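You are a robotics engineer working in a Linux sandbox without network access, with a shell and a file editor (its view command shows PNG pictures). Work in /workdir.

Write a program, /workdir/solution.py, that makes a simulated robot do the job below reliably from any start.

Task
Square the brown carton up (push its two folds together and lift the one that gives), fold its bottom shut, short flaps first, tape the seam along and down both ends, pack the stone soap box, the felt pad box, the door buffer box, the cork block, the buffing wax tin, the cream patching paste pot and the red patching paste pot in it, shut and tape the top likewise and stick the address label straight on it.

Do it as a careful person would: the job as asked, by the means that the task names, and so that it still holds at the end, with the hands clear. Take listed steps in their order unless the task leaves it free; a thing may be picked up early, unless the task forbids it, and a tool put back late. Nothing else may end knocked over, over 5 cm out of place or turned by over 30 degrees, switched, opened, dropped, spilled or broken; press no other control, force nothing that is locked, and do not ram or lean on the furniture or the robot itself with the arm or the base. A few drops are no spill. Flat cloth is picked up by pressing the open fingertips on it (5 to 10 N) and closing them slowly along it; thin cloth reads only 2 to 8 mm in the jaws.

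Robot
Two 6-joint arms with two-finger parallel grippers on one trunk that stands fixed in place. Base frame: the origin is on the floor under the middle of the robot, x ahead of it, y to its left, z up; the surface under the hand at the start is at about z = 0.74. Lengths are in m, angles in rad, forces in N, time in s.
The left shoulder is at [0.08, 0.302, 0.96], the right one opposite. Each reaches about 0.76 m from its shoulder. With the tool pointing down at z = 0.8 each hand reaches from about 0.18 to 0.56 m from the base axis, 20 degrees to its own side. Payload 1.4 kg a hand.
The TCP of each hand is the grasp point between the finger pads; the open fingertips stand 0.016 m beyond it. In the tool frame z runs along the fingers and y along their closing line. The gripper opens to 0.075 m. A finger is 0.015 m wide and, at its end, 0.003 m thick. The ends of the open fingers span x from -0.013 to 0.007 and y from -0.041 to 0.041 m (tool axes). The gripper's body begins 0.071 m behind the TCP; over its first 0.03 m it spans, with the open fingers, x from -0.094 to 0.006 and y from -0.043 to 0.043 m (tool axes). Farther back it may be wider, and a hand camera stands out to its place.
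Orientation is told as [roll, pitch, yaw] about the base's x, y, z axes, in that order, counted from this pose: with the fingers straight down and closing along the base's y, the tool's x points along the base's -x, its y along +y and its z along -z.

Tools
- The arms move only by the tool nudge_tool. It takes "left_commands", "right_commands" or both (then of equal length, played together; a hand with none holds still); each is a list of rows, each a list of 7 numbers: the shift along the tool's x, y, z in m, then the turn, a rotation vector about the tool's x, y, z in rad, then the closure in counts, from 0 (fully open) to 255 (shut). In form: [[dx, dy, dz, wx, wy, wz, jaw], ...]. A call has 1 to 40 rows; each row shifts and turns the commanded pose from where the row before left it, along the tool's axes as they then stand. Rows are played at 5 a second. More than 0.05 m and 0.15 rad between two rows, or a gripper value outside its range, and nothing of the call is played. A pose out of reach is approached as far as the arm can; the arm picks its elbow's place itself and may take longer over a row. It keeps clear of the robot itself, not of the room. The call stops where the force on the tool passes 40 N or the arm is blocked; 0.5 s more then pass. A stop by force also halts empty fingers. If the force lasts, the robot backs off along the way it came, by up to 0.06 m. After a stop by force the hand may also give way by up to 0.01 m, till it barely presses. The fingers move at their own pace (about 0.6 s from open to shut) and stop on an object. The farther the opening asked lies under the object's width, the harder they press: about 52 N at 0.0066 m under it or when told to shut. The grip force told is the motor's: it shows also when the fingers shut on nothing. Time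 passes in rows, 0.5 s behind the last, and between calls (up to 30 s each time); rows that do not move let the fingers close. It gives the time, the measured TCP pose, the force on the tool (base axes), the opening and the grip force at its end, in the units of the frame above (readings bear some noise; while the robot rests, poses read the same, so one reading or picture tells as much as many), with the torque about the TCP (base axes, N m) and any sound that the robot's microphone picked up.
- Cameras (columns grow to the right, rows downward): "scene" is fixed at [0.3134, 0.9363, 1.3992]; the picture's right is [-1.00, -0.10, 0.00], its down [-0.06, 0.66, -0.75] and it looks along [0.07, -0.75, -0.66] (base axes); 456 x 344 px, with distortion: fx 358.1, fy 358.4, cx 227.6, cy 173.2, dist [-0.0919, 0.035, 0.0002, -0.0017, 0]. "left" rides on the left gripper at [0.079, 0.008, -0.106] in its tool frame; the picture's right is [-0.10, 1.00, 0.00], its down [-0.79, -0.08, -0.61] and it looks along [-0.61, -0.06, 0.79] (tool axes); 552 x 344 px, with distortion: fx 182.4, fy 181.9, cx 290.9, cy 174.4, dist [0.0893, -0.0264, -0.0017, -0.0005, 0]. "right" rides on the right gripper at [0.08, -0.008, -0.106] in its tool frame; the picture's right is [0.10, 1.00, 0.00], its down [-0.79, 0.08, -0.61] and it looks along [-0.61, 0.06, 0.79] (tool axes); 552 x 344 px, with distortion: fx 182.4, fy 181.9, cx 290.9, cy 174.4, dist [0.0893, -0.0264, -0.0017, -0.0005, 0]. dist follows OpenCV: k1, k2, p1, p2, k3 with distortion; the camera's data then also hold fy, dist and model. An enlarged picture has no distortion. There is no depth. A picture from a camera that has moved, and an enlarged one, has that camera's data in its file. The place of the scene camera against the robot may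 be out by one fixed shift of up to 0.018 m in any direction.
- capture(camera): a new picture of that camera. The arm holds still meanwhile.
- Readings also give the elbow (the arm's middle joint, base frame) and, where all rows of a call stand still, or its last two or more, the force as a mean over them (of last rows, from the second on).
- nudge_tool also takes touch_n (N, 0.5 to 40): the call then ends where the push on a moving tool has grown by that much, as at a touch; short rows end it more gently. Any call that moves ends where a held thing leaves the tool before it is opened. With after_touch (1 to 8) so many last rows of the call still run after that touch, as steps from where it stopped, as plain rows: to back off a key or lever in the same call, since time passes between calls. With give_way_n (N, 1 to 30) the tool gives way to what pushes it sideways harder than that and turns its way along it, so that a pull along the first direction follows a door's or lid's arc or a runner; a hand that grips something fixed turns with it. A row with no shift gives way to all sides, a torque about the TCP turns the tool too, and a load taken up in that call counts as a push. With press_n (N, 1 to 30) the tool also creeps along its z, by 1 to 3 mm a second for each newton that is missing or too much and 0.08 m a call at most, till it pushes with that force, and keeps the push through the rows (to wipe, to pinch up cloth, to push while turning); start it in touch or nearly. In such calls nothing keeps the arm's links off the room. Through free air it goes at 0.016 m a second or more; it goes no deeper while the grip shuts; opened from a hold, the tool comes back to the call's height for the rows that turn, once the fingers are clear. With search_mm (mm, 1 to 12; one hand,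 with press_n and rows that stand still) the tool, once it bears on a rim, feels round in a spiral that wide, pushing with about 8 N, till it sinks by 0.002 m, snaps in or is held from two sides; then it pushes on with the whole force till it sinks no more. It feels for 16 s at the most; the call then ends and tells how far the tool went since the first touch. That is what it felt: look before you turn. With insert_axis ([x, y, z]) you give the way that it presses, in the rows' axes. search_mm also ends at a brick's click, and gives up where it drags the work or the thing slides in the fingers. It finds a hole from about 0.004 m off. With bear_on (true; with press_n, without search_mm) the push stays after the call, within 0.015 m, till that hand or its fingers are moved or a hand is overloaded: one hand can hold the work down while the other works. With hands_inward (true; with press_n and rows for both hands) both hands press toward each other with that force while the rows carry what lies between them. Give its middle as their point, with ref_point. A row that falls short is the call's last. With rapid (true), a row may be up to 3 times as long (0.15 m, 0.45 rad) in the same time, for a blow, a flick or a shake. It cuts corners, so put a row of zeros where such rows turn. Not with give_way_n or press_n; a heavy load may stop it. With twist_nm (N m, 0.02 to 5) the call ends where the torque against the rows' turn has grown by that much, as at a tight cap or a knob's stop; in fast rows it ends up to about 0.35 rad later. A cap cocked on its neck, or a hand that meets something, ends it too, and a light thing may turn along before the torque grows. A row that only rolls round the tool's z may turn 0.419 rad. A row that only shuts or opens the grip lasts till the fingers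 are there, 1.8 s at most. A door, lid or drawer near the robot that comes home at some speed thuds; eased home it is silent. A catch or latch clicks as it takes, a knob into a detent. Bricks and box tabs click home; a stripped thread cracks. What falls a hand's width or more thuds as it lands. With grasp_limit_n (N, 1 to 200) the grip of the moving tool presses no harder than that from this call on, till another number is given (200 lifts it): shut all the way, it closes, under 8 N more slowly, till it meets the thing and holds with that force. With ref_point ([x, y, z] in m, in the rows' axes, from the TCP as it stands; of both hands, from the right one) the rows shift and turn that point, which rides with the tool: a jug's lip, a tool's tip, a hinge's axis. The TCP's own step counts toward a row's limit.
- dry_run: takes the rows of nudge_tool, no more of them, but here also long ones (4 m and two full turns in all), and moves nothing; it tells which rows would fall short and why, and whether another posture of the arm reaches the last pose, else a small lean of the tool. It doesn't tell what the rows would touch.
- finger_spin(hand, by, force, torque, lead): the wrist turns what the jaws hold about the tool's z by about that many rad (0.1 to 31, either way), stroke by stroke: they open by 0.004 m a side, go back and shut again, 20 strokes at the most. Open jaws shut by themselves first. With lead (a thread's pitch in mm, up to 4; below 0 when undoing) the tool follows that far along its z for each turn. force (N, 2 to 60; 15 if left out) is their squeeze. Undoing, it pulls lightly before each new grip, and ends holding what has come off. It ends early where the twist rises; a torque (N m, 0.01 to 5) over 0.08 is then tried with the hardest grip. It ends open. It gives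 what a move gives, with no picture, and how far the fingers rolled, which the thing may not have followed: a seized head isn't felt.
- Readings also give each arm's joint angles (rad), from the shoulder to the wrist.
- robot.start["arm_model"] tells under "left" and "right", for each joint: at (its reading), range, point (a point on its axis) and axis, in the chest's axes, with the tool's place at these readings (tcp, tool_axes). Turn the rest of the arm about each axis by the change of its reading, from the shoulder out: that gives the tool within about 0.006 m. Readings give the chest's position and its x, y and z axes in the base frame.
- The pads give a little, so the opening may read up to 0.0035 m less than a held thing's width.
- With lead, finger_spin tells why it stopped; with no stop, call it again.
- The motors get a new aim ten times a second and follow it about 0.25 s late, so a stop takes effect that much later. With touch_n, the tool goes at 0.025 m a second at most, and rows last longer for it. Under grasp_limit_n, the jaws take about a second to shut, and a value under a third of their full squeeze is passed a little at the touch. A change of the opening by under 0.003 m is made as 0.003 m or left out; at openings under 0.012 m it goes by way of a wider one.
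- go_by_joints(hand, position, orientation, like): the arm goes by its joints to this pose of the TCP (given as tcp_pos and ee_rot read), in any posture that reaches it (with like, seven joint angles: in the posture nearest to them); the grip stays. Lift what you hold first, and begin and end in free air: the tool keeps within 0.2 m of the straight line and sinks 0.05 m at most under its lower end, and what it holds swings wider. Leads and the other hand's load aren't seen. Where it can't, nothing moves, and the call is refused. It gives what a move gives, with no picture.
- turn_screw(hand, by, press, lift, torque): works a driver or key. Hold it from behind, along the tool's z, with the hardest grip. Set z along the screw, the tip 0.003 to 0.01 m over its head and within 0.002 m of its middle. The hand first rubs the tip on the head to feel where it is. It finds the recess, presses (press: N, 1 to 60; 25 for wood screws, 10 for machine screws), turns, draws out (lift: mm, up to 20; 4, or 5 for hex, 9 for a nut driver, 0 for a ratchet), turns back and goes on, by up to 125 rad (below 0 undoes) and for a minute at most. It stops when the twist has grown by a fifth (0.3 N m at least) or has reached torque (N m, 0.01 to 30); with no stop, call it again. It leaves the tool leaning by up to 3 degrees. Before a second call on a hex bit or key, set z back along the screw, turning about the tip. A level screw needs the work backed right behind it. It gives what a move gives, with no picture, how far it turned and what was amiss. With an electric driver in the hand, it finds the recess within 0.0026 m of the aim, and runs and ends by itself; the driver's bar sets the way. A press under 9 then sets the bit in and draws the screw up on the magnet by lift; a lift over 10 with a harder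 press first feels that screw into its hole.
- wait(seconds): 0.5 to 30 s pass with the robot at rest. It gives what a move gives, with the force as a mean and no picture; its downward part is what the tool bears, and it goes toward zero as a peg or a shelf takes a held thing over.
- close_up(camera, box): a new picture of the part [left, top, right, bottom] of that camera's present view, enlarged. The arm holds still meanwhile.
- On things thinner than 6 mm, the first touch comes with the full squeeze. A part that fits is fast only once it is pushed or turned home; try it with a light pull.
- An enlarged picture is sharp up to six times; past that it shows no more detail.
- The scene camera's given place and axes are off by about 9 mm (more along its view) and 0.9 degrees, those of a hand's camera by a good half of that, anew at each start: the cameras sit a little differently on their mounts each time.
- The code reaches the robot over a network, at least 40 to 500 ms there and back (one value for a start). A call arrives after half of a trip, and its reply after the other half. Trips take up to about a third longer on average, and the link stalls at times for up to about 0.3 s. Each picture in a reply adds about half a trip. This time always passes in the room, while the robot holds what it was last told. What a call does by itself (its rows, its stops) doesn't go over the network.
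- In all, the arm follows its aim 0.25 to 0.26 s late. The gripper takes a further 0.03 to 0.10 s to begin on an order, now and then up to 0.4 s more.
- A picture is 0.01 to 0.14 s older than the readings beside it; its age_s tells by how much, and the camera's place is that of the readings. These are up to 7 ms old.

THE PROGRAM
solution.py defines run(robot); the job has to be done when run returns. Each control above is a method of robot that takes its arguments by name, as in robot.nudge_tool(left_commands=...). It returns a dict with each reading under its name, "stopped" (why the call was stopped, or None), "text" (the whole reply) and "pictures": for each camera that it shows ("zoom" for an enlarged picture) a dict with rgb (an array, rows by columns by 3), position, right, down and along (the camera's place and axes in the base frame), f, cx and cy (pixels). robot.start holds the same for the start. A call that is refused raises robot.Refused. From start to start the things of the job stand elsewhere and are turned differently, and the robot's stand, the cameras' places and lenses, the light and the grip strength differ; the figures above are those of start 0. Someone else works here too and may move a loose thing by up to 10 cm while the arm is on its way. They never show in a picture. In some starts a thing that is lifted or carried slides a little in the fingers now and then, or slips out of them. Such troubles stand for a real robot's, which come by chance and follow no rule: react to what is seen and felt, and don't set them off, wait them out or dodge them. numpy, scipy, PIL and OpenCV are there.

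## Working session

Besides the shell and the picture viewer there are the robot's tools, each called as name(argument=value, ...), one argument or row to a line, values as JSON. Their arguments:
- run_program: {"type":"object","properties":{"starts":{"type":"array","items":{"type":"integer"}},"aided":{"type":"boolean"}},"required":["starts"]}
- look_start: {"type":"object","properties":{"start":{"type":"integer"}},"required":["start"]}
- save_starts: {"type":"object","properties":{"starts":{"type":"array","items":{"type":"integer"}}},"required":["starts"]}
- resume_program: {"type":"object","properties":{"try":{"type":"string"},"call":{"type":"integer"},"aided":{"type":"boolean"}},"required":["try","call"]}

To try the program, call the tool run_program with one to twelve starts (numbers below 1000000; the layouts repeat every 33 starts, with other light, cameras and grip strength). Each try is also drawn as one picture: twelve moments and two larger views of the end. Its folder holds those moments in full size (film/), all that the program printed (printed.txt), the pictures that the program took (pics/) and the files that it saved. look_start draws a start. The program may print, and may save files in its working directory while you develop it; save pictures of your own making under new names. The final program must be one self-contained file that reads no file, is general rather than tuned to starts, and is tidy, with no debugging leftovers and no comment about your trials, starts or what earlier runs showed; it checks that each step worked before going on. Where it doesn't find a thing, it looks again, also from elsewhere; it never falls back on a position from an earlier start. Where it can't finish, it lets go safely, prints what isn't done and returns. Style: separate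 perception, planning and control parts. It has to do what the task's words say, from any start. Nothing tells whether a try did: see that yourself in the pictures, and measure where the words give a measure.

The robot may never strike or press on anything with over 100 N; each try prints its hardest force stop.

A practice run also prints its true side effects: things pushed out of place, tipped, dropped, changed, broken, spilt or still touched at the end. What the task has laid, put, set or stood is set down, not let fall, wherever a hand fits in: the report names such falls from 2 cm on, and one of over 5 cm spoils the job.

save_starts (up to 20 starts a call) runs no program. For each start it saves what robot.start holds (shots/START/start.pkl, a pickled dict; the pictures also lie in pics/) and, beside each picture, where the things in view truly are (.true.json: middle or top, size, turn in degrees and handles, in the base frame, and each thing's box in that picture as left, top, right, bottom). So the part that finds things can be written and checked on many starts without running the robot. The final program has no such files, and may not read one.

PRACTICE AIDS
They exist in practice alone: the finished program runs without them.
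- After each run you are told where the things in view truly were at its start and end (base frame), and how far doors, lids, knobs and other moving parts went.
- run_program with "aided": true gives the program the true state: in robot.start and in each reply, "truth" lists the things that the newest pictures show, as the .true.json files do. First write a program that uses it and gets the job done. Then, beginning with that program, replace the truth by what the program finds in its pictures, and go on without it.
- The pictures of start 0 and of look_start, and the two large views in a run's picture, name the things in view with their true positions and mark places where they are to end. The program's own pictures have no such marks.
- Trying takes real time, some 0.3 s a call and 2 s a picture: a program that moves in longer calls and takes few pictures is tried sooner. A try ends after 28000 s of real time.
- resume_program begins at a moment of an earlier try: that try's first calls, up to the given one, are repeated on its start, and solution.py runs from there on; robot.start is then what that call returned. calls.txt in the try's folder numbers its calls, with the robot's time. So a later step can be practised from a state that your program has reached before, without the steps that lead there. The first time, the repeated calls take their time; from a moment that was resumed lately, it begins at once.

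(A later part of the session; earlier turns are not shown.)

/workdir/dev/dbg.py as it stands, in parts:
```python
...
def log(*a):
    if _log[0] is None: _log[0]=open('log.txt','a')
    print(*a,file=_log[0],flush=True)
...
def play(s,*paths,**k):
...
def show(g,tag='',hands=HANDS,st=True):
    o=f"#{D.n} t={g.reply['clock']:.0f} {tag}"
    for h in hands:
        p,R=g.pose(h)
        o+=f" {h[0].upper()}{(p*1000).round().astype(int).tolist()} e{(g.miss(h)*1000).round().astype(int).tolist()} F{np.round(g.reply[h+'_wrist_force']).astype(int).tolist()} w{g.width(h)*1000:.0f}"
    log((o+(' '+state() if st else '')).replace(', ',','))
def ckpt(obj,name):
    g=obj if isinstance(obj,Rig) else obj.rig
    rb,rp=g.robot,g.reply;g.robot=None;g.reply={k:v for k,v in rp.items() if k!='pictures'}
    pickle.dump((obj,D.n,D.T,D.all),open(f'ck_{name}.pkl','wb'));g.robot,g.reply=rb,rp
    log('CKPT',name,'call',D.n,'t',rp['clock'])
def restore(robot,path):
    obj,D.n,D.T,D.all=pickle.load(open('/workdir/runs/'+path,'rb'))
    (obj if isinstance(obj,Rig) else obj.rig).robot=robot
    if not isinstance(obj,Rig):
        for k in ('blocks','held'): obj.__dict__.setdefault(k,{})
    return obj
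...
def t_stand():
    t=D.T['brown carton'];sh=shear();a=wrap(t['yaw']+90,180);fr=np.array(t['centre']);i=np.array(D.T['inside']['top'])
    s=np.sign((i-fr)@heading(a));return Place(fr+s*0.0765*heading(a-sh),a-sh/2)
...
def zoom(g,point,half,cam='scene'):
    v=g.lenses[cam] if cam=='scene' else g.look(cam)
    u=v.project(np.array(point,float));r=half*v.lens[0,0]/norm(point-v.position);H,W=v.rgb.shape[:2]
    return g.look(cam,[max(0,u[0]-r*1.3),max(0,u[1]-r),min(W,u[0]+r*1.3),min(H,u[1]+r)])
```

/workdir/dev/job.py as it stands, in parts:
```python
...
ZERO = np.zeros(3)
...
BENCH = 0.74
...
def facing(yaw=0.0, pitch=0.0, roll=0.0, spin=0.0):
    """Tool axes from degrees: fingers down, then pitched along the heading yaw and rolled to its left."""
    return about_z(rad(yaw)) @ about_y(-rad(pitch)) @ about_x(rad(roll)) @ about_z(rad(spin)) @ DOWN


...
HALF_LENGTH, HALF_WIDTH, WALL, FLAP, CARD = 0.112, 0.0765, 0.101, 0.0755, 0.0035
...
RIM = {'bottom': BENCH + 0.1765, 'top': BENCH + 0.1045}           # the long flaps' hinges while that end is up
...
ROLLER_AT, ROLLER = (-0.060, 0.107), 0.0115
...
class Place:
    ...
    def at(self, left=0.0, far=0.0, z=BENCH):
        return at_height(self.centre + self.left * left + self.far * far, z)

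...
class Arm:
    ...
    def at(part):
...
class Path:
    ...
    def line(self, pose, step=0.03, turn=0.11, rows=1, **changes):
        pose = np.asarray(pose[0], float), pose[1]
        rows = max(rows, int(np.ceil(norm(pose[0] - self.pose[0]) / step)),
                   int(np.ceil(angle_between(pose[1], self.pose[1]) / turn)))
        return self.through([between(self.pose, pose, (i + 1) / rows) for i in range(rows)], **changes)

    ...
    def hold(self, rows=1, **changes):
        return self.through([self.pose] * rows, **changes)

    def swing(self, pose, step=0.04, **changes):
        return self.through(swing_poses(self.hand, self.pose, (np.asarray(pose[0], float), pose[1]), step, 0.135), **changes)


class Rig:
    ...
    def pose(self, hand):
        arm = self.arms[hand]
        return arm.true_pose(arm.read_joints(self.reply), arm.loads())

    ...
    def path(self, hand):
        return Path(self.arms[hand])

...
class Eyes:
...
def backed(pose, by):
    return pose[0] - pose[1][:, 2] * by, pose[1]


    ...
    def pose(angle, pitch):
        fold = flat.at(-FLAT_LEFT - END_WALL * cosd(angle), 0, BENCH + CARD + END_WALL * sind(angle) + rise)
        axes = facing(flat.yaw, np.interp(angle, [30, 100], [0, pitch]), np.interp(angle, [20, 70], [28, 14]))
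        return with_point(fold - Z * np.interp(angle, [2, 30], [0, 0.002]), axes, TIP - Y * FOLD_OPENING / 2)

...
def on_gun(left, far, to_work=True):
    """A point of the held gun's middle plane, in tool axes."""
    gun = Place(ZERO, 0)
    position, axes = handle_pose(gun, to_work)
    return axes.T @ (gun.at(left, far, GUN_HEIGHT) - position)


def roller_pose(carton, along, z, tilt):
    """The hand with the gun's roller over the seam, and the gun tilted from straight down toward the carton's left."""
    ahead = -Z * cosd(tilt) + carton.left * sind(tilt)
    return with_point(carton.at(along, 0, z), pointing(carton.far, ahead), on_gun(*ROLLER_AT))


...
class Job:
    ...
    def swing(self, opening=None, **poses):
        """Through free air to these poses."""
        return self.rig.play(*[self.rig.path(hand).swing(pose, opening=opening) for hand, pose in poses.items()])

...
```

```bash
cd /workdir; cat src/50_planning.py src/60_job.py
```

```text
# ======================================================================================================================
# Planning
# ======================================================================================================================

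# Postures for the first look round, (x, y, z, pitch, roll, spin) for the left and the right hand.
SURVEY = [
    ((0.36, 0.33, 0.98, 20, 0, 0), (0.36, -0.33, 0.98, 20, 0, 0)),
    ((0.42, 0.13, 0.89, 21, 7, 61), (0.35, -0.28, 0.93, 34, -7, 105)),
    ((0.35, 0.47, 1.0, 26, -8, 129), (0.36, -0.09, 0.9, 26, 3, 117)),
    ((0.44, 0.36, 0.93, 51, -18, 70), (0.45, -0.05, 0.89, 9, -5, 138)),
    ((0.43, 0.44, 0.97, 1, 23, -1), (0.47, 0.01, 0.99, 27, 23, 94)),
    ((0.35, 0.35, 0.96, 11, 42, -56), (0.41, -0.04, 0.92, 14, 30, 107)),
    ((0.49, 0.49, 1.02, 24, -3, -75), (0.52, 0.0, 0.9, 22, 2, 129)),
    ((0.33, 0.33, 0.95, 16, -25, -84), (0.33, -0.04, 0.95, 37, -5, 110)),
    ((0.4, -0.04, 0.98, 13, -23, 16), (0.37, -0.49, 0.99, 15, 9, 33)),
    ((0.33, 0.08, 0.99, 44, 14, -100), (0.42, -0.38, 1.02, 18, 26, -83)),
    ((0.38, 0.09, 0.93, 8, -23, -123), (0.43, -0.47, 0.92, 27, 24, -132)),
    ((0.48, -0.1, 0.99, 18, -36, -143), (0.39, -0.43, 0.92, 44, 12, -124)),
]
REST = {hand: (np.array([0.36, 0.33 * SIDE[hand], 1.03]), facing(0, 35)) for hand in HANDS}
FOLD_OPENING = 0.022
FOLD_HEIGHT = CARD + END_WALL * sind(2)
OVERBEND = 138


def easiest(hand, ways, enough=0.15):
    """The first of these ways (lists of poses) that the arm follows with ease, or else the one it follows best."""
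    best, most = None, -np.inf
    for way in ways:
        margin = min(reach_margin(hand, pose) for pose in way)
        if margin > most:
            best, most = way, margin
        if margin > enough:
            break
    return best


def clearance(hand, pose, hull, blocks):
    middles, radii = arm_balls(hand, pose, hull)
    return min([(middles[:, 2] - BENCH - radii).min()] + [(block.distances(middles) - radii).min() for block in blocks])


def within_reach(hand, pose):
    """This pose, or one near it with the joints inside their ranges."""
    return chain(hand, np.clip(solve_arm(hand, pose)[0], LIMITS[:, 0] + 0.12, LIMITS[:, 1] - 0.12))[2]


def clear_way(hand, start, goal, hull, blocks):
    """Poses to swing through, the goal last, so that the arm and what it holds pass the blocks."""
    wanted = min(0.02, clearance(hand, start, hull, blocks), clearance(hand, goal, hull, blocks)) - 0.003
    homeward = unit(at_height(shoulder_of(hand) - (start[0] + goal[0]) / 2, 0))
    detours = [Z * up + homeward * back + cross(Z, homeward) * side for up in (0, 0.04, 0.08, 0.13, 0.2, 0.27)
               for back in (0, 0.05, 0.11) for side in (0, 0.08, -0.08)]
    best, most = None, -np.inf
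    for detour in sorted(detours, key=norm):
        lifted = [within_reach(hand, shifted(end, detour)) for end in (start, goal)]
        for way in ([lifted[0], goal], [lifted[1], goal], [*lifted, goal]) if detour.any() else ([goal],):
            room = np.inf
            for pose in (pose for a, b in zip([start] + way, way) for pose in swing_poses(hand, a, b, 0.025, 0.135)):
                room = min(room, clearance(hand, pose, hull, blocks))
                if room <= most:
                    break
            if room > most:
                best, most = way, room
            if most >= wanted:
                return best
    return best


def backed(pose, by):
    return pose[0] - pose[1][:, 2] * by, pose[1]


def drag_way(hand, start, end):
    """Shut fingertips on the flat carton, from one place of it to another."""
    along = 0.06 if hand == 'left' else -0.17
    places = [start.toward(end, part) for part in np.linspace(0, 1, 8)]
    return easiest(hand, ([with_point(place.at(along, 0, FLAT_TOP), facing(place.yaw, pitch, -roll * SIDE[hand]))
                           for place in places] for pitch in (0, -10, 10, 20, 30) for roll in (15, 25)))


def fold_way(flat, rise):
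    """The right hand's pose for each angle of the end walls: one fingertip at the right fold, one over the top."""
    def pose(angle, pitch):
        fold = flat.at(-FLAT_LEFT - END_WALL * cosd(angle), 0, BENCH + CARD + END_WALL * sind(angle) + rise)
        axes = facing(flat.yaw, np.interp(angle, [30, 100], [0, pitch]), np.interp(angle, [20, 70], [28, 14]))
        return with_point(fold - Z * np.interp(angle, [2, 30], [0, 0.002]), axes, TIP - Y * FOLD_OPENING / 2)

    pitches = (0, 10, 20, 30, 40)
    margins = [min(reach_margin('right', pose(angle, pitch)) for angle in (60, 90, 120, 145)) for pitch in pitches]
    pitch = pitches[int(np.argmax(np.minimum(margins, 0.2)))]
    return lambda angle: pose(angle, pitch)


def clamp_pose(hand, carton, point, pitch, slant):
    """Both open fingertips on an end wall. They point pitch degrees below its far side, slant off the wall's normal."""
    inward = -SIDE[hand] * carton.left
    ahead = carton.far * cosd(pitch) - Z * sind(pitch)
    axes = pointing(inward * cosd(slant) + ahead * sind(slant), inward * sind(slant) - ahead * cosd(slant))
    return with_point(point - inward * (HALF_LENGTH + CARD / 2), axes, TIP + X * 0.006)


def roll_ways(start, end, low, high, grip, pitch=20):
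    """Both hands' ways to turn the carton a quarter turn, its top away from the robot, and carry it to a new place.

    Before the turn it spans low to high (far, up) from its walls' middle; grip is (far, up) from there too."""
    corners = np.array(list(itertools.product(*zip(low, high))))
    steps = [(0, 0, 0), (0, 0, 0.02)] + [(90 * part, part, 0.02) for part in np.linspace(0, 1, 13)[1:]] + [(90, 1, 0)]
    holds = []
    for angle, part, lift in steps:
        place = start.toward(end, part)
        turn = np.array([[cosd(angle), sind(angle)], [-sind(angle), cosd(angle)]])
        far, up = turn @ grip
        holds.append((place, place.at(0, far, BENCH + lift + up - (corners @ turn.T)[:, 1].min()), pitch + angle))
    slants = [(a, b) for a in (20, 25, 15, 30) for b in (20, 25, 15, 30)]
    return {hand: easiest(hand, ([clamp_pose(hand, *hold, a + (b - a) * i / (len(holds) - 1))
                                  for i, hold in enumerate(holds)] for a, b in slants)) for hand in HANDS}


def pinch_pose(hinge, yaw, tilt, rise):
    """The left hand, raised by rise degrees, on the edge of a long flap that points at the robot and tilt degrees up."""
    flap, back = (-heading(yaw) * cosd(angle) + Z * sind(angle) for angle in (tilt, rise))
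    left = heading(yaw + 90)
    return hinge + flap * (FLAP - 0.02) + left * 0.012, pointing(-back * cosd(40) - left * sind(40), left)


def stand_way(lying, end, height):
    """The left hand's way to stand the lying carton up by its upper long flap, whose hinge ends that high."""
    first = Place(lying.at(0, height - WALL / 2), lying.yaw)
    last = Place(end.at(0, -HALF_WIDTH - CARD / 2), end.yaw)
    way = []
    for tilt, rise, moved, turned_by, lift in ((0, 15, 0, 0, 0), (5, 15, 0, 0, 0), (16, 18, 0, 0, 0.002),
                                               (35, 37, 0.25, 0, 0.005), (55, 57, 0.6, 0, 0.01), (70, 72, 0.85, 0.3, 0.02),
                                               (85, 87, 1, 1, 0.015), (90, 92, 1, 1, 0.008), (90, 91, 1, 1, 0)):
        edge = Place(first.toward(last, moved).centre, first.toward(last, turned_by).yaw)
        hinge = edge.at(0, (2 * HALF_WIDTH + CARD / 2) * sind(tilt) - height * cosd(tilt),
                        BENCH + lift + height * sind(tilt) + (2 * HALF_WIDTH + CARD / 2) * cosd(tilt))
        way.append(pinch_pose(hinge, edge.yaw, tilt, rise))
    return way


class Flap:
    """How one hand's shut fingertips fold a flap in. The left hand takes the left short flap and the far long one.

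    Each hand reaches in from its own end with its camera outward: that way it fits between the long flaps."""

    def __init__(self, hand, carton, rim, short):
        self.end, self.far, self.short = carton.left * SIDE[hand], carton.far, short
        if short:
            self.outward, self.hinge = self.end, carton.at(HALF_LENGTH * SIDE[hand], 0.005, rim - SHORT_DROP)
        else:
            self.outward, self.hinge = carton.far * SIDE[hand], carton.at(0.008 * SIDE[hand], HALF_WIDTH * SIDE[hand], rim)

    def touch(self, angle):
        """The hand's pose on the flap at this angle, and the push that usually bends it on from there."""
        lean = np.interp(angle, [90, 150], [38, 24]) if self.short else 50
        axes = pointing(-Z - self.end * tand(lean) + self.far * tand(5 if self.short else 8), self.end)
        radius = np.interp(angle, [30, 150], [0.065, 0.054])
        up, out = Z * cosd(angle) - self.outward * sind(angle), self.outward * cosd(angle) + Z * sind(angle)
        corner = np.clip(-0.02 * out @ axes, -FINGER_END, FINGER_END)
        moment = np.interp(angle, [0, 10, 22, 35, 70, 150], [0, 0.7, 1, 1, 0.82, 0.66]) * (0.29 if self.short else 0.45)
        return with_point(self.hinge + up * radius + out * CARD / 2, axes, TIP + corner), -out * moment / radius

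    def angle_at(self, tip, aimed):
        """The flap's angle, from where the fingertips have got to when they were aimed at another."""
        position, axes = self.touch(aimed)[0]
        there, meant = (np.degrees(np.arctan2((self.hinge - point) @ self.outward, point[2] - self.hinge[2]))
                        for point in (tip, position + axes @ TIP))
        return aimed + wrap(there - meant)


def handle_pose(gun, to_work):
    """The hand on the lying gun's handle: as it comes, or the other way round, as it has to be to work the gun."""
    grip = WORK_GRIP if to_work else CARRY_GRIP
    return gun.at(HANDLE_LEFT, grip, HANDLE_HEIGHT), facing(gun.yaw + 180 * to_work)


def on_gun(left, far, to_work=True):
    """A point of the held gun's middle plane, in tool axes."""
    gun = Place(ZERO, 0)
    position, axes = handle_pose(gun, to_work)
    return axes.T @ (gun.at(left, far, GUN_HEIGHT) - position)


def roller_pose(carton, along, z, tilt):
    """The hand with the gun's roller over the seam, and the gun tilted from straight down toward the carton's left."""
    ahead = -Z * cosd(tilt) + carton.left * sind(tilt)
    return with_point(carton.at(along, 0, z), pointing(carton.far, ahead), on_gun(*ROLLER_AT))


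def seam_pose(carton, along, z):
    """The left hand's open fingertips on both long flaps."""
    def pose(lean):
        return with_point(carton.at(along, 0, z), pointing(-Z - carton.left * tand(lean), carton.left))

    return easiest('left', ([pose(lean)] for lean in (30, 25, 20, 15, 10, 0)))[0]


# ======================================================================================================================
# The job
# ======================================================================================================================

class Job:
    def __init__(self, robot):
        self.rig = Rig(robot)
        self.eyes = Eyes(self.rig)
        self.blocks, self.held = {}, {}

    def travel(self, hand, pose, opening=None):
        """A path through free air to this pose, round the things on the bench."""
        path = self.rig.path(hand)
        hull = hand_hull(max(path.opening, opening or 0))
        if hand in self.held:
            hull = np.vstack([hull, self.held[hand]])
        for via in clear_way(hand, path.pose, pose, hull, list(self.blocks.values())):
            path.swing(via, opening=opening, push=ZERO)
        return path

    def swing(self, opening=None, **poses):
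        """Through free air to these poses."""
        return self.rig.play(*[self.rig.path(hand).swing(pose, opening=opening) for hand, pose in poses.items()])

    def survey(self):
        rig = self.rig
        calibration = Calibration(rig.arms)
        for poses in SURVEY + SURVEY[:1]:
            rig.play(*[rig.path(hand).swing((pose[:3], facing(0, *pose[3:]))).hold() for hand, pose in zip(HANDS, poses)])
            for hand in HANDS:
                calibration.add(rig.look(hand))
                if sum(mark[0] == hand for mark in calibration.marks) < 4:
                    calibration.add_fingers(rig.look(hand, FINGER_BOX))
        if calibration.solve() > 0.0015:
            raise Trouble("the hand cameras' pictures of the bench don't agree")
        for hand in HANDS:
            rig.arms[hand].goal = rig.pose(hand)
        self.eyes.overview = calibration.views

    def drag_flat(self, start, end):
        rig = self.rig
        ways = {hand: drag_way(hand, start, end) for hand in HANDS}
        self.swing(0, **{hand: shifted(ways[hand][0], Z * 0.08) for hand in HANDS})
        paths = []
        for hand, way in ways.items():
            path = rig.path(hand).line(shifted(way[0], Z * 0.012)).line(way[0], rows=2).hold(2, push=-Z * 5)
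            for pose in way[1:]:
                path.line(pose, rows=1 + int(norm(end.centre - start.centre) / 0.1))
            paths.append(path.hold().hold(push=ZERO).by(Z * 0.06))
        rig.play(*paths)

    def push_folds(self, flat, rise):
        """Push the folds together and lift the right one half way. Returns its poses by angle, or None if it didn't give."""
        rig = self.rig
        stop = with_point(flat.at(FLAT_LEFT + 0.008, 0, BENCH), facing(flat.yaw, 0, -35), TIP + Y * 0.003)
        beside = shifted(fold_way(flat, -FOLD_HEIGHT)(2), -flat.left * 0.014)

        def span():
            return norm(rig.tip('left') - rig.tip('right'))

        rig.play(rig.path('left').swing(shifted(stop, Z * 0.04), opening=0).line(stop, rows=4).hold(2, push=-Z * 3),
                 rig.path('right').swing(shifted(beside, Z * 0.04), opening=FOLD_OPENING).line(beside, rows=4)
                 .hold(2, push=-Z * 5))
        at_fold = fold_way(Place(flat.at(0.012), flat.yaw), np.clip(rig.miss('right')[2], -0.006, 0.004) - 0.0015 + rise)
        rig.play(rig.path('right').hold(push=ZERO).line(shifted(at_fold(2), -flat.left * 0.024), rows=2)
                 .by(flat.left * 0.004, rows=2))
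        rig.settle('right', tolerance=0.001)
        rig.play(rig.path('right').line(shifted(at_fold(2), flat.left * 0.014), rows=8))
        rig.play(rig.path('left').hold(3, push=-Z * 2 - flat.left * 7),
                 rig.path('right').line(at_fold(2), rows=3, push=flat.left * 7))
        flat_span, gave = span(), False
        if rig.miss('right') @ flat.left < 0.009:
            left, right = rig.path('left'), rig.path('right')
            for angle, squeeze in ((2, 14), (2, 21), (3, 28), (4, 30), (6, 30), (8, 28), (10, 24), (12, 20), (14, 17),
                                   (17, 14), (21, 11), (25, 9), (30, 8), (35, 7), (40, 7), (45, 7)):
                left.hold(push=-Z * 2 - flat.left * squeeze)
                right.through([at_fold(angle)], push=flat.left * squeeze - Z * np.interp(angle, [10, 40], [0, 2]))
            rig.play(left, right)
            gave = 0.014 < flat_span - span() < 0.04
        if gave:
            return at_fold
        rig.play(rig.path('left').hold(8, push=ZERO).by(flat.left * 0.01 + Z * 0.04),
                 rig.path('right').line(shifted(at_fold(4), -flat.left * 0.005), rows=8, push=ZERO).by(-flat.left * 0.02)
                 .by(Z * 0.04))
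        return None

    def raise_walls(self, flat, at_fold):
        """Go on from half way, and hold the walls past square until their creases have set."""
        rig = self.rig
        left, right = rig.path('left'), rig.path('right')
        for angle in range(50, 95, 5):
            squeeze = np.interp(angle, [45, 60, 90], [6, 4, 2.5])
            left.hold(push=-Z * 2 - flat.left * squeeze)
            right.through([at_fold(angle)], push=flat.left * squeeze - Z * np.interp(angle, [40, 80], [2, 6]))
        rig.play(left, right)
        rig.play(rig.path('left').by(flat.left * 0.015 + Z * 0.01, rows=3, push=ZERO).by(flat.left * 0.06 + Z * 0.14))
        rig.play(rig.path('right').through([at_fold(angle) for angle in np.linspace(95, OVERBEND, 10)], push=-Z * 4))
        rig.wait(15)
        right = rig.path('right').through([at_fold(angle) for angle in np.linspace(OVERBEND, 100, 8)], push=-Z * 2)
        rig.play(right.hold(2, push=ZERO).by(Z * 0.03 - flat.left * 0.02, step=0.012).swing(REST['right']))

    def roll_over(self, start, end, low, high, grip):
        rig = self.rig
        ways = roll_ways(start, end, low, high, grip)
        outward = {hand: start.left * SIDE[hand] for hand in HANDS}
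        self.swing(0.055, **{hand: shifted(ways[hand][0], outward[hand] * 0.05 + Z * 0.05) for hand in HANDS})
        rig.play(*[rig.path(hand).line(shifted(ways[hand][0], outward[hand] * 0.02)) for hand in HANDS])
        rig.settle(*HANDS)
        rig.play(*[rig.path(hand).line(ways[hand][0], rows=4).hold(4, push=-outward[hand] * 7) for hand in HANDS])
        paths = {hand: rig.path(hand) for hand in HANDS}
        for left, right in list(zip(ways['left'], ways['right']))[1:]:
            squeeze = unit(right[0] - left[0]) * 7
            paths['left'].through([between(paths['left'].pose, left, 0.5), left], push=squeeze)
            paths['right'].through([between(paths['right'].pose, right, 0.5), right], push=-squeeze)
        for hand, path in paths.items():
            path.hold(2).hold(3, push=ZERO).by(end.left * SIDE[hand] * 0.03, rows=3).swing(REST[hand])
        rig.play(*paths.values())

    def stand_up(self, lying, end, height):
        """Take the lying carton by its upper long flap and stand it with that end up."""
        rig = self.rig
        way = stand_way(lying, end, height)
        self.blocks['carton'] = lying_block(lying)
        rig.play(self.travel('left', shifted(way[0], lying.left * 0.02 - lying.far * 0.06), 0.06)
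                 .line(way[0], step=0.015)
                 .line(way[1], rows=3, opening=0.02).line(way[2], rows=4, opening=0), grasp_limit_n=30)
        path = rig.path('left')
        for pose in way[3:]:
            path.line(pose, step=0.02, turn=0.08)
        rig.play(path.hold(2, push=-Z * 2).hold(push=ZERO))
        rig.play(rig.path('left').hold(3, opening=0.04).line(backed(way[-1], 0.06), step=0.02), grasp_limit_n=FULL_GRIP)
        self.blocks['carton'] = standing_block(end, BENCH + height + FLAP)
        rig.play(self.travel('left', REST['left']))

    def fold_pair(self, carton, rim, short):
        """Both hands fold two opposite flaps in together, so that their pushes cancel, and hold them to set the creases.

        The arms are much softer than the creases are even, so each push is adjusted to how far its flap has come."""
        rig = self.rig
        flaps = {hand: Flap(hand, carton, rim, short) for hand in HANDS}
        effort = {hand: 1.0 for hand in HANDS}
        last, aimed = (151 if short else 92), -20

        def along(hand, angles, shares):
            path = rig.path(hand)
            for angle, share in zip(angles, shares):
                pose, push = flaps[hand].touch(angle)
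                path.through([pose], push=push * share * effort[hand])
            return path

        rig.play(*[self.travel(hand, flaps[hand].touch(aimed)[0], 0) for hand in HANDS])
        rig.settle(*HANDS)
        target = 20
        for _ in range(14):
            angles = np.linspace(aimed, target, int(abs(target - aimed) / 5) + 2)[1:]
            rig.play(*[along(hand, angles, np.ones(len(angles))) for hand in HANDS])
            aimed = target
            reached = {hand: flaps[hand].angle_at(rig.tip(hand), aimed) for hand in HANDS}
            behind = min(reached.values())
            if aimed == last and behind > last - (4 if short else 10):
                break
            for hand in HANDS:
                effort[hand] = np.clip(effort[hand] + 0.012 * (aimed - reached[hand]), 0.5, 1.7)
            target = np.clip(behind + (15 if behind < 45 else 28), aimed, last)
        rig.wait(20 if short else 4)
        angles = np.linspace(aimed, 0.5 * aimed, 10)[1:]
        rig.play(*[along(hand, angles, np.linspace(0.6, 0, 9) ** 2).by(Z * 0.06) for hand in HANDS])

    def take_gun(self, gun, to_work):
        rig = self.rig
        pose = handle_pose(gun, to_work)
        rig.play(rig.path('right').swing(shifted(pose, Z * 0.09), opening=0.065).line(shifted(pose, Z * 0.045)))
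        rig.settle('right')
        rig.play(rig.path('right').line(pose, step=0.015).hold(3, opening=0))
        rig.arms['right'].carried = [(Z * GUN_WEIGHT, on_gun(-0.01, 0, to_work))]
        rig.play(rig.path('right').by(Z * 0.04, rows=5))

    def lay_gun(self, gun, to_work):
        rig = self.rig
        pose = handle_pose(gun, to_work)
        rig.play(rig.path('right').swing(shifted(pose, Z * 0.04)).line(pose, step=0.008))
        rig.arms['right'].carried = []
        rig.play(rig.path('right').hold(3).hold(3, opening=0.065).by(Z * 0.09))
```

```bash
cd /workdir; cat solution.py; cat dev/dbg.py; cat dev/lg.sh dev/build.py
```

```text
import sys; sys.path.insert(0,'/workdir/dev')
from dbg import *
def run(robot):
    j=restore(robot,'059_start9/ck_press.pkl');g=rig=j.rig
    c=t_stand();log(c.centre,c.yaw)
    top=RIM['bottom']+CARD/2;half=HALF_LENGTH+CARD/2
    def rol():
        p,R=g.pose('right');q=p+R@on_gun(*ROLLER_AT)-c.centre
        show(g,'roller %.0f %.0f %.0f M%s'%(q@c.left*1e3,q@c.far*1e3,(q[2]+BENCH-top)*1e3,g.reply['right_moment']),['right'])
        for k in g.reply:
            if 'sound' in k or 'heard' in k: log('   ',k,g.reply[k])
        return q@c.left,q[2]+BENCH-top
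    R=ROLLER
    def go(*ws,step=0.008):
        p=g.path('right')
        for al,z,t,(pl,pz) in ws: p.line(roller_pose(c,al,top+z,t),step=step,turn=0.06,push=c.left*pl+Z*pz)
        g.play(p);return rol()
    w,_=go((-half-R,-0.055,0,(0,0)),(-half-R,-0.055,0,(3,0)),(-half-R,-0.055,0,(5,0)))
    w,_=go((w,-0.012,0,(5,0)))
    for z in np.arange(-0.002,0.04,0.004):
        al,zz=go((w,z,0,(4,0)))
        if al>w+0.004: break
    zoom(g,c.at(-0.12,0,.9),.08)
    go((w+R+0.004,zz+0.002,0,(3,-2)),(w+R+0.012,zz+0.002,0,(2,-6)),(w+0.05,zz,0,(2,-9)));zoom(g,c.at(-0.1,0,.92),.1)
    ckpt(j,'corner')
    al,zz=go((-0.035,R,0,(2,-10)));zoom(g,c.at(-0.05,0,.92),.12)
    if zz<-0.005: return
    g.play(g.path('left').hold(3,push=ZERO).line(backed(g.arms['left'].goal,0.06)).swing((np.array([.4,.42,1.0]),facing(-40,35))))
    go((half-0.02,R,-35,(2,-10)));zoom(g,c.at(0,0,.92),.15);g.look('left');ckpt(j,'end')
import time,pickle,os,sys,json,traceback
import job
from job import *
np.set_printoptions(precision=4,suppress=True,linewidth=200)
_log=[None]
def log(*a):
    if _log[0] is None: _log[0]=open('log.txt','a')
    print(*a,file=_log[0],flush=True)
class D: n=0;T={};all=[];tag='';keep=True;verbose=False;split=0;strict=True;fix=(.009,.001,1.2)
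_call=Rig.call;_look=Rig.look;_play=Rig.play
def note(r):
    for t in r.get('truth',[]):
        t=dict(t)
        for k in ('centre','top'):
            if k in t: t[k]=(about_z(rad(D.fix[2]))@t[k]+[D.fix[0],D.fix[1],0]).round(4).tolist()
        if 'yaw' in t: t['yaw']+=D.fix[2]
        D.T[t['name'].replace('brown carton ','')]=dict(t,n=D.n)
    if 'truth' in r: D.all=r['truth']
def call(s,tool,**k):
    r=_call(s,tool,**k);D.n+=1;note(r);return r
def look(s,camera,box=None):
    v=_look(s,camera,box)
    if D.keep:
        os.makedirs('v',exist_ok=True);nm=f"v/{D.n:03d}_{camera[0]}{'z' if box is not None else ''}_{sys._getframe(1).f_code.co_name[:12]}"
        cv2.imwrite(nm+'.png',v.rgb[...,::-1]);pickle.dump((v,D.all),open(nm+'.pkl','wb'));v.name=nm
    return v
def play(s,*paths,**k):
    for p in paths:
        m=min(reach_margin(p.hand,r[0]) for r in p.rows)
        if m<0: log('  !! margin',p.hand,round(m,2),[np.degrees(solve_arm(p.hand,r[0])[0]).round() for r in p.rows if reach_margin(p.hand,r[0])==m][0])
        if m<-0.1 and D.strict: raise Exception('margin')
    fr=sys._getframe(1)
    n=max(len(p.rows) for p in paths)
    if D.split and n>D.split and fr.f_code.co_name!='swing':
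        import copy
        for i in range(0,n,D.split):
            qs=[copy.copy(p) for p in paths]
            for q in qs: q.rows=q.rows[i:i+D.split] or q.rows[-1:]
            ok=_play(s,*qs,**k)
            if not ok or i+D.split>=n: break
            show(s,f' .{i+D.split}',[p.hand for p in paths])
    else: ok=_play(s,*paths,**k)
    if not ok: log(f'  STOP #{D.n} {fr.f_code.co_name}:{fr.f_lineno}',s.stop[:150])
    if D.verbose: show(s,f'{fr.f_code.co_name}',[p.hand for p in paths],True)
    if not ok and D.strict and 'left the tool' not in s.stop and 'touch_n' not in k: s.look('scene');raise Exception('stop')
    return ok
Rig.call=call;Rig.look=look;Rig.play=play
def state():
    o=[]
    for k,t in D.T.items():
        if t['n']>=D.n and 'now' in t and abs(t['now'])>2.5 and 'wall' not in k: o.append(f"{''.join(w[0] for w in k.split())}={t['now']:.0f}")
    if any(k.endswith('wall') and t['n']>=D.n for k,t in D.T.items()): o.append(f'W={90-shear():.1f}')
    t=D.T.get('brown carton')
    if t and t['n']>=D.n: o.append(f"|{[round(x*1000) for x in t['centre']]} y{t['yaw']:.0f} t{t['tilt']}")
    return ' '.join(sorted(o))
def show(g,tag='',hands=HANDS,st=True):
    o=f"#{D.n} t={g.reply['clock']:.0f} {tag}"
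    for h in hands:
        p,R=g.pose(h)
        o+=f" {h[0].upper()}{(p*1000).round().astype(int).tolist()} e{(g.miss(h)*1000).round().astype(int).tolist()} F{np.round(g.reply[h+'_wrist_force']).astype(int).tolist()} w{g.width(h)*1000:.0f}"
    log((o+(' '+state() if st else '')).replace(', ',','))
def ckpt(obj,name):
    g=obj if isinstance(obj,Rig) else obj.rig
    rb,rp=g.robot,g.reply;g.robot=None;g.reply={k:v for k,v in rp.items() if k!='pictures'}
    pickle.dump((obj,D.n,D.T,D.all),open(f'ck_{name}.pkl','wb'));g.robot,g.reply=rb,rp
    log('CKPT',name,'call',D.n,'t',rp['clock'])
def restore(robot,path):
    obj,D.n,D.T,D.all=pickle.load(open('/workdir/runs/'+path,'rb'))
    (obj if isinstance(obj,Rig) else obj.rig).robot=robot
    if not isinstance(obj,Rig):
        for k in ('blocks','held'): obj.__dict__.setdefault(k,{})
    return obj
def shear():
    ws=[(v['n'],v['now'] if 'back' not in k else 180-v['now']) for k,v in D.T.items() if k.endswith('wall')]
    return 90-max(ws)[1]
def t_flat():
    t=D.T['brown carton'];return Place(t['centre'],t['yaw']+90)
def t_lying():
    t=D.T['brown carton'];p=Place(t['centre'],wrap(t['yaw']+90,180));return Place(p.at(-0.0765*sind(shear())),p.yaw)
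def t_stand():
    t=D.T['brown carton'];sh=shear();a=wrap(t['yaw']+90,180);fr=np.array(t['centre']);i=np.array(D.T['inside']['top'])
    s=np.sign((i-fr)@heading(a));return Place(fr+s*0.0765*heading(a-sh),a-sh/2)
def t_gun():
    t=D.T['red tape gun'];p=Place(t['centre'],t['yaw']);return Place(p.at(0.008,0.033),p.yaw)
def zoom(g,point,half,cam='scene'):
    v=g.lenses[cam] if cam=='scene' else g.look(cam)
    u=v.project(np.array(point,float));r=half*v.lens[0,0]/norm(point-v.position);H,W=v.rgb.shape[:2]
    return g.look(cam,[max(0,u[0]-r*1.3),max(0,u[1]-r),min(W,u[0]+r*1.3),min(H,u[1]+r)])
#!/bin/bash
for d in /workdir/runs/${1}_*; do [ $(ls -d /workdir/runs/${1}_* | wc -l) -gt 1 ] && echo "== $d"
cut -c1-${3:-190} $d/log.txt | uniq | head -${2:-70}; tail -8 $d/printed.txt 2>/dev/null| cut -c1-200; done
import glob,sys
src=''.join(open(f).read() for f in sorted(glob.glob('/workdir/src/*.py')))
open('/workdir/dev/job.py','w').write(src.rstrip()+'\n')
if 'final' in sys.argv: open('/workdir/solution.py','w').write(src.rstrip()+'\n')
```

```bash
cd /workdir; cat src/30_calibration.py src/40_eyes.py; dev/lg.sh 060; cat dev/mos.py dev/ov.py dev/lay.py; ls runs/060_start9 runs/060_start9/*/ | head -60
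```

```text
# ======================================================================================================================
# Perception
# ======================================================================================================================

FINGER_BOX = [200, 110, 380, 222]                # the part of a hand picture that holds the fingertips
FINGER_MARK = np.array([0.0058, 0.003, 0.016])    # what shows as a finger's end, from its pad's face (tool axes)


class Chart:
    """A level grid for pictures seen from straight above: rows run toward the robot, columns to its right."""

    def __init__(self, xs, ys, cell):
        self.x, self.y, self.cell = xs[1], ys[1], cell
        self.shape = int((xs[1] - xs[0]) / cell), int((ys[1] - ys[0]) / cell)

    def place(self, column, row, z):
        return np.stack(np.broadcast_arrays(self.x - row * self.cell, self.y - column * self.cell, z), -1)

    def points(self, z):
        rows, columns = np.indices(self.shape)
        return self.place(columns, rows, z)

    def cells(self, points):
        points = np.asarray(points, float)
        return np.stack([self.y - points[..., 1], self.x - points[..., 0]], -1) / self.cell


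def lit(view):
    """The pixels that aren't the black of the fingers or of the label feeder."""
    value = cv2.GaussianBlur(view.rgb.max(2), (0, 0), 1)
    return value > 0.5 * np.percentile(value, 75)


class Grain:
    """Spots of the bench's grain in one hand picture: their places as first guessed, their looks and their rays."""

    def __init__(self, view):
        reach = 1.3 * (view.position[2] - BENCH)
        x, y = view.position[:2]
        chart = Chart((max(0.2, x - reach), min(0.85, x + reach)), (y - reach, y + reach), 0.001)
        points = chart.points(BENCH)
        clear = cv2.erode(lit(view).astype(np.uint8), np.ones((7, 7), np.uint8), borderValue=0)
        mask = view.sample(points, clear) * (np.hypot(points[..., 0] - x, points[..., 1] - y) < reach)
        image = view.sample(points, np.ascontiguousarray(view.rgb[..., 2]), cv2.INTER_CUBIC)
        sift = cv2.SIFT_create(contrastThreshold=0.015)
        spots = {spot.pt: cv2.KeyPoint(*spot.pt, spot.size, 0, spot.response, spot.octave)
                 for spot in sift.detect(image, mask) if spot.size < 20}
        spots, self.looks = sift.compute(image, list(spots.values()))
        places = np.array([chart.place(spot.pt[0] - 0.25, spot.pt[1] - 0.25, BENCH) for spot in spots]).reshape(-1, 3)
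        self.view, self.rays = view, (places - view.position) @ view.axes

    def places(self):
        rays = self.rays @ self.view.axes.T
        return (self.view.position + rays * (BENCH - self.view.position[2]) / rays[:, 2:])[:, :2]

    def shared_with(self, other, within):
        """The rays, in both pictures, of well spread spots that both show; None if there are too few."""
        if min(len(self.rays), len(other.rays)) < 12:
            return None
        here, there = self.places(), other.places()
        apart = cdist(here, there)
        mine, theirs = np.flatnonzero(apart.min(1) < within), np.flatnonzero(apart.min(0) < 0.06)
        if min(len(mine), len(theirs)) < 12:
            return None
        apart, a, b = apart[np.ix_(mine, theirs)], self.looks[mine], other.looks[theirs]
        unlike = np.where(apart < max(within, 0.03), (a ** 2).sum(1)[:, None] + (b ** 2).sum(1) - 2 * a @ b.T, 1e8)
        best, second = np.partition(unlike, 1, axis=1)[:, :2].T
        choice = unlike.argmin(1)
        good = np.flatnonzero((best < 0.6 * second) & (best < 280 ** 2) & (apart[np.arange(len(mine)), choice] < within))
        good = good[np.argsort(best[good])]
        good = good[np.unique(np.round(here[mine[good]] / 0.02), axis=0, return_index=True)[1]]
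        mine, theirs = mine[good], theirs[choice[good]]
        if len(mine) >= 8 and within > 0.01:
            fits = cv2.findHomography(here[mine], there[theirs], cv2.RANSAC, 0.0012)[1]
            kept = np.flatnonzero(fits) if fits is not None else []
            mine, theirs = mine[kept], theirs[kept]
        return (self.rays[mine], other.rays[theirs]) if len(mine) >= 8 else None


def finger_ends(view):
    """(tool point, ray) for each fingertip that stands clear in an enlarged picture of FINGER_BOX."""
    value = cv2.GaussianBlur(view.rgb.max(2).astype(np.float32), (0, 0), 0.7)
    found = []
    for side in (-1, 1) if view.opening > 0.01 else (0,):
        mark = FINGER_MARK * [1, side, 1] + Y * side * view.opening / 2
        position, axes = view.tool
        column, row = view.project(position + axes @ mark).round().astype(int)
        top, left = max(row - 45, 0), max(column - 45, 0)
        patch = value[top:row + 60, left:column + 46]
        dark = patch < np.percentile(patch, 8) + 0.3 * (np.percentile(patch, 70) - np.percentile(patch, 8))
        parts = cv2.connectedComponents(dark.astype(np.uint8), connectivity=4)[1]
        if not parts[-1].any():
            continue
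        rows, columns = np.nonzero(parts == np.bincount(parts[-1][parts[-1] > 0]).argmax())
        end = rows <= rows.min() + 3
        if rows.min() > 2 and np.ptp(columns[end]) < 22 and np.ptp(columns[rows <= rows.min() + 15]) < 34:
            found.append((mark, view.local_rays([left + columns[end].mean(), top + rows.min()])[0]))
    return found


class Calibration:
    """Finds how the arms truly stand: pictures taken from many postures have to agree on the bench's grain."""

    # For each arm: joint offsets, give under load, play, and the camera's shift and turn on its mount.
    SPREAD = np.concatenate([rad([3.0] * 6), rad([0.01, 0.03, 0.15, 0.12, 0.3, 0.06]), rad([0.01] + [0.1] * 5),
                             [0.007, 0.003, 0.008], rad([0.6] * 3)])
    POSTURE_SPREAD = rad(0.15)

    def __init__(self, arms):
        self.arms = arms
        self.views, self.grains, self.pairs, self.marks = [], [], [], []
        self.moved = np.zeros(48)

    def add(self, view):
        self.views.append(view)
        self.grains.append(Grain(view))

    def add_fingers(self, view):
        ends = finger_ends(view)
        self.marks += [(view.camera, mark, ray) for mark, ray in ends]
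        return len(ends)

    def camera(self, view, own):
        """A picture's camera pose, and its motion (shift at the origin, turn) for each unknown that bears on it."""
        arm = self.arms[view.camera]
        weight, exerted = joint_torques(arm.hand, view.joints, view.loads)
        pivots, joint_axes, (tcp, axes) = chain(arm.hand, view.joints + arm.bending(view.joints, view.loads)[0] + own)
        position = tcp + axes @ arm.mount[0]
        joints = np.vstack([np.cross(pivots, joint_axes).T, joint_axes.T])
        mount = np.block([[axes, np.cross(position, axes.T).T], [np.zeros((3, 3)), axes]])
        moment = weight - exerted
        motion = np.hstack([joints, joints * moment, joints * np.tanh(moment / 0.05), mount, joints])
        return position, axes @ arm.mount[1], motion

    @staticmethod
    def on_bench(camera, rays):
        position, axes, motion = camera
        rays = rays @ axes.T
        rays = rays / rays[:, 2:]
        points = position + rays * (BENCH - position[2])
        shifts = motion[None, :3] + np.cross(motion[3:].T[None], points[:, None]).transpose(0, 2, 1)
        return points[:, :2], shifts[:, :2] - rays[:, :2, None] * shifts[:, 2:]

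    def solve(self):
        """Sets the arms' models. Returns the usual gap left between two pictures of one spot."""
        own = np.zeros((len(self.views), 6))
        for within, rounds in ((0.09, 10), (0.005, 5), (0.003, 4)):
            pairs = [(i, j, self.grains[i].shared_with(self.grains[j], within))
                     for i, j in itertools.combinations(range(len(self.views)), 2)]
            self.pairs = [(i, j, *shared) for i, j, shared in pairs if shared]
            if not self.pairs:
                return np.inf
            gap = self.adjust(own, within / 3, rounds)
        return gap

    def adjust(self, own, first_gap, rounds):
        count = len(self.views)
        spread = np.concatenate([self.SPREAD, self.SPREAD, np.full(6 * count, self.POSTURE_SPREAD)])
        columns = [np.r_[24 * HANDS.index(view.camera) + np.arange(24), 48 + 6 * i + np.arange(6)]
                   for i, view in enumerate(self.views)]
        for step in range(rounds):
            normal = np.diag(1 / spread ** 2)
            pull = np.concatenate([self.moved, own.ravel()]) / spread ** 2
            cameras = [self.camera(view, own[i]) for i, view in enumerate(self.views)]
            gaps = []
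            for i, j, rays_i, rays_j in self.pairs:
                (a, motion_a), (b, motion_b) = self.on_bench(cameras[i], rays_i), self.on_bench(cameras[j], rays_j)
                gaps.append(np.linalg.norm(a - b, axis=1))
                scale = max(0.0006, first_gap * 0.55 ** step)
                trust = 1 / (0.0012 * (1 + (gaps[-1] / scale) ** 2)) * min(1.0, 0.004 / scale)
                rows = (np.concatenate([motion_a, -motion_b], 2) * trust[:, None, None]).reshape(-1, 60)
                used = np.concatenate([columns[i], columns[j]])
                np.add.at(normal, np.ix_(used, used), rows.T @ rows)
                np.add.at(pull, used, rows.T @ ((a - b) * trust[:, None]).ravel())
            for hand, mark, ray in self.marks:
                position, axes = self.arms[hand].mount
                way = unit(axes @ ray)
                across = np.eye(3) - np.outer(way, way)
                gap = across @ (position - mark)
                rows = np.hstack([across, np.cross(np.eye(3), way).T * (way @ (mark - position))])
                trust = 1 / (0.0003 ** 2 * (1 + (scale < 0.003) * (norm(gap) / 0.001) ** 2))
                used = 24 * HANDS.index(hand) + np.arange(18, 24)
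                normal[np.ix_(used, used)] += trust * rows.T @ rows
                pull[used] += trust * rows.T @ gap
            change = -np.linalg.solve(normal, pull)
            self.moved += change[:48]
            own += change[48:].reshape(-1, 6)
            for hand, part in zip(HANDS, change[:48].reshape(2, 24)):
                arm = self.arms[hand]
                arm.offset, arm.give, arm.play = arm.offset + part[:6], arm.give + part[6:12], arm.play + part[12:18]
                arm.mount = arm.mount[0] + part[18:21], turned(part[21:]) @ arm.mount[1]
        for i, view in enumerate(self.views):
            view.position, view.axes = self.camera(view, own[i])[:2]
        self.own, self.normal = own, normal
        return float(np.median(np.concatenate(gaps)))


class Eyes:
    def __init__(self, rig):
        self.rig = rig


[0.4148 0.0049 0.74  ] 14.900000000000006
#116 t=236 roller -120 -3 -56 M[-0.62,-0.35,0.0] R[456,-145,1053] e[-3,2,-2] F[-4,-7,-7] w22 W=87.4 bbf=90 fbf=90 lbf=92 |[340,-13,866] y-74 t90
#117 t=238 roller -119 -1 -15 M[-0.7,-0.35,0.01] R[457,-143,1095] e[-1,-1,-4] F[2,-6,-10] w22 W=87.4 bbf=90 fbf=90 lbf=92 |[341,-13,866] y-74 t90
    heard rip
#118 t=239 roller -95 1 9 M[0.02,0.03,-0.11] R[451,-129,1117] e[-7,13,9] F[-1,-1,-6] w22 W=87.4 bbf=90 fbf=90 lbf=92 |[341,-13,866] y-74 t90
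    heard rip
#120 t=242 roller -58 -0 11 M[0.25,0.2,0.08] R[443,-87,1120] e[-2,6,1] F[-2,-4,2] w22 W=87.4 bbf=90 fbf=90 lbf=92 |[341,-13,866] y-74 t90
    heard rip
CKPT corner call 121 t 241.6
#122 t=244 roller -25 0 12 M[0.22,0.11,0.09] R[435,-55,1121] e[-1,5,-1] F[-3,-4,3] w22 W=87.4 bbf=90 fbf=90 lbf=92 |[341,-13,866] y-74 t90
    heard rip
#125 t=254 roller 123 4 10 M[-0.26,-0.09,0.04] R[367,188,1112] e[-6,11,7] F[-1,-7,4] w22 W=87.4 bbf=90 fbf=90 lbf=92 |[338,-3,874] y-74 t90
    heard rip, rip, rip, rip
CKPT end call 127 t 254.4
import sys,glob,cv2,numpy as np,os
# usage: mos.py rundir cols scale idx...   (idx = prefix of picture file); hand pictures are turned upright
d=sys.argv[1];cols=int(sys.argv[2]);sc=float(sys.argv[3]);ims=[]
fs=[]
for a in sys.argv[4:]:
    if '-' in a and a.replace('-','').isdigit():
        lo,hi=map(int,a.split('-'))
        for i in range(lo,hi+1): fs+=sorted(glob.glob(f'{d}/pics/{i:03d}_*.png'))
    elif a.isdigit(): fs+=sorted(glob.glob(f'{d}/pics/{int(a):03d}_*.png'))
    else: fs+=sorted(glob.glob(f'{d}/{a}'))
for f in fs:
    im=cv2.imread(f)
    im=cv2.resize(im,None,fx=sc,fy=sc,interpolation=cv2.INTER_CUBIC if sc>1 else cv2.INTER_AREA)
    cv2.putText(im,os.path.basename(f)[:-4],(4,16),0,0.5,(255,0,255),1,cv2.LINE_AA);ims.append(im)
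H=max(i.shape[0] for i in ims);W=max(i.shape[1] for i in ims)
ims=[cv2.copyMakeBorder(i,0,H-i.shape[0],0,W-i.shape[1],0) for i in ims]
while len(ims)%cols: ims.append(np.zeros_like(ims[0]))
cv2.imwrite('/workdir/tmp/m.png',np.vstack([np.hstack(ims[i:i+cols]) for i in range(0,len(ims),cols)]))
from dbg import *
import glob
def draw(v,im,pts,col,closed=False):
    pts=np.array(pts,float)
    if closed: pts=np.vstack([pts,pts[:1]])
    P=np.vstack([np.linspace(a,b,12) for a,b in zip(pts,pts[1:])]) if len(pts)>1 else pts
    u=v.project(P)
    if len(u)==1: cv2.circle(im,tuple((u[0]*16).astype(int)),40,col,1,cv2.LINE_AA,4)
    else: cv2.polylines(im,[(u*16).astype(np.int32)],False,col,1,cv2.LINE_AA,4)
def views(run,pat='*'): return [pickle.load(open(f,'rb'))[0] for f in sorted(glob.glob(f'/workdir/runs/{run}/v/{pat}.pkl'))]
def save(ims,cols=3,sc=1,name='m'):
    H=max(i.shape[0] for i in ims);W=max(i.shape[1] for i in ims)
    ims=[cv2.copyMakeBorder(i,0,H-i.shape[0],0,W-i.shape[1],0) for i in ims]
    while len(ims)%cols: ims.append(np.zeros_like(ims[0]))
    m=np.vstack([np.hstack(ims[i:i+cols]) for i in range(0,len(ims),cols)])
    if sc!=1: m=cv2.resize(m,None,fx=sc,fy=sc,interpolation=cv2.INTER_AREA)
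    cv2.imwrite(f'/workdir/tmp/{name}.png',m[...,::-1])
from dbg import *
import glob
def layout(s):
    T={}
    for f in glob.glob(f'/workdir/shots/{s}/pics/*.true.json'):
        for t in json.load(open(f))['things']:
            k=t['name']
            if 'pot' in k: k+=str(t['centre'])
            T[k]=t
    i=T.get('brown carton inside')
    if i: a=i['yaw']+90;c=np.array(i['top'])+heading(a)*0.045
    elif 'brown carton' in T: i=T['brown carton'];a=i['yaw']+90;c=np.array(i['centre'])
    else: a=0;c=np.zeros(3)
    c[2]=BENCH
    return T,c,a
if __name__=='__main__':
  for s in range(33):
    T,c,a=layout(s);g=T.get('red tape gun');lb=T.get('address label');l=heading(a+90);f=heading(a)
    goods=[np.array(t['centre']) for k,t in T.items() if any(w in k for w in('box','pot','tin','cork'))]
    near=sorted(goods,key=lambda p:norm((p-c)[:2]))[:2]
    print(s,c[:2].round(2),int(a),'gun',g and np.round(g['centre'][:2],2),'lab',lb and (np.round(lb['centre'][:2],2),int(lb['yaw'])),'goods(f,l)',*[np.round([(p-c)@f,(p-c)@l],2) for p in near],len(goods))
runs/060_start9:
calls.txt
ck_corner.pkl
ck_end.pkl
film
film.png
log.txt
pics
printed.txt
solution.py
v

runs/060_start9/film/:
00_225s.png
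01_225s.png
02_238s.png
03_238s.png
04_238s.png
05_238s.png
06_254s.png
07_254s.png
08_254s.png
09_254s.png
10_255s.png
11_255s.png

runs/060_start9/pics/:
149_zoom.json
149_zoom.png
154_zoom.json
154_zoom.png
156_zoom.json
156_zoom.png
158_zoom.json
158_zoom.png
162_zoom.json
162_zoom.png
163_left.json
163_left.png

runs/060_start9/v/:
119_sz_zoom.pkl
119_sz_zoom.png
121_sz_zoom.pkl
121_sz_zoom.png
123_sz_zoom.pkl
123_sz_zoom.png
126_sz_zoom.pkl
126_sz_zoom.png
127_l_run.pkl
127_l_run.png
```

View /workdir/start0/pics/000_scene.png

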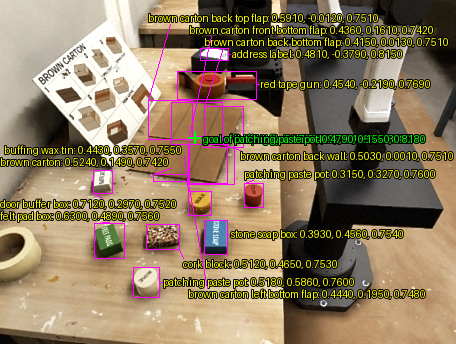

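```bash
cd /workdir; cat > solution.py <<'EOF'
import sys; sys.path.insert(0,'/workdir/dev')
from dbg import *
def run(robot):
    j=restore(robot,'060_start9/ck_corner.pkl');g=rig=j.rig
    c=t_stand();log(c.centre,c.yaw)
    top=RIM['bottom']+CARD/2;half=HALF_LENGTH+CARD/2
    def rol():
        p,R=g.pose('right');q=p+R@on_gun(*ROLLER_AT)-c.centre
        t=np.degrees(np.arctan2(R[:,0]@c.left,-R[2,0]))
        show(g,'roller %.0f %.0f %.0f t%.0f'%(q@c.left*1e3,q@c.far*1e3,(q[2]+BENCH-top)*1e3,t),['right'])
        for k in g.reply:
            if 'sound' in k or 'heard' in k: log('   ',k,g.reply[k])
        return q@c.left,q[2]+BENCH-top
    R=ROLLER
    def go(*ws,step=0.008):
        p=g.path('right')
        for al,z,t,(pl,pz) in ws: p.line(roller_pose(c,al,top+z,t),step=step,turn=0.06,push=c.left*pl+Z*pz)
        g.play(p);return rol()
    al,zz=go((-0.035,R,0,(1,-10)))
    g.play(g.path('left').hold(3,push=ZERO).line(backed(g.arms['left'].goal,0.06)).swing((np.array([.4,.42,1.0]),facing(-40,35))))
    go((0.04,R,-25,(0.5,-9)))
    go((0.08,R,-45,(0,-6)))
    go((half-0.012,R,-50,(0,-3)));zoom(g,c.at(0.1,0,.92),.12);ckpt(j,'end')
    go((half+0.004,R,-50,(0,-1)))
    go((half+R+0.002,0.0,-50,(0,0)));zoom(g,c.at(0.1,0,.92),.1)
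    go((half+R-0.004,-0.02,-50,(0,0)))
    go((half+R-0.01,-0.04,-50,(0,0)));zoom(g,c.at(0.1,0,.9),.1)
    go((half+R-0.015,-0.07,-50,(0,0)));zoom(g,c.at(0.1,0,.9),.1);ckpt(j,'down')
    go((half+R-0.015,-0.07,-35,(0,0)));zoom(g,c.at(0.1,0,.9),.1)
    go((half+R-0.015,-0.07,-25,(0,0)));zoom(g,c.at(0.1,0,.9),.1)
    go((half+R-0.010,-0.075,-10,(0,0)));zoom(g,c.at(0.1,0,.9),.1)
    go((half+R+0.02,-0.075,-10,(0,0)));zoom(g,c.at(0.1,0,.9),.1)
    go((half+R+0.05,-0.06,-10,(0,0)));zoom(g,c.at(0.1,0,.9),.1)
EOF
```

```text
(no output)
```

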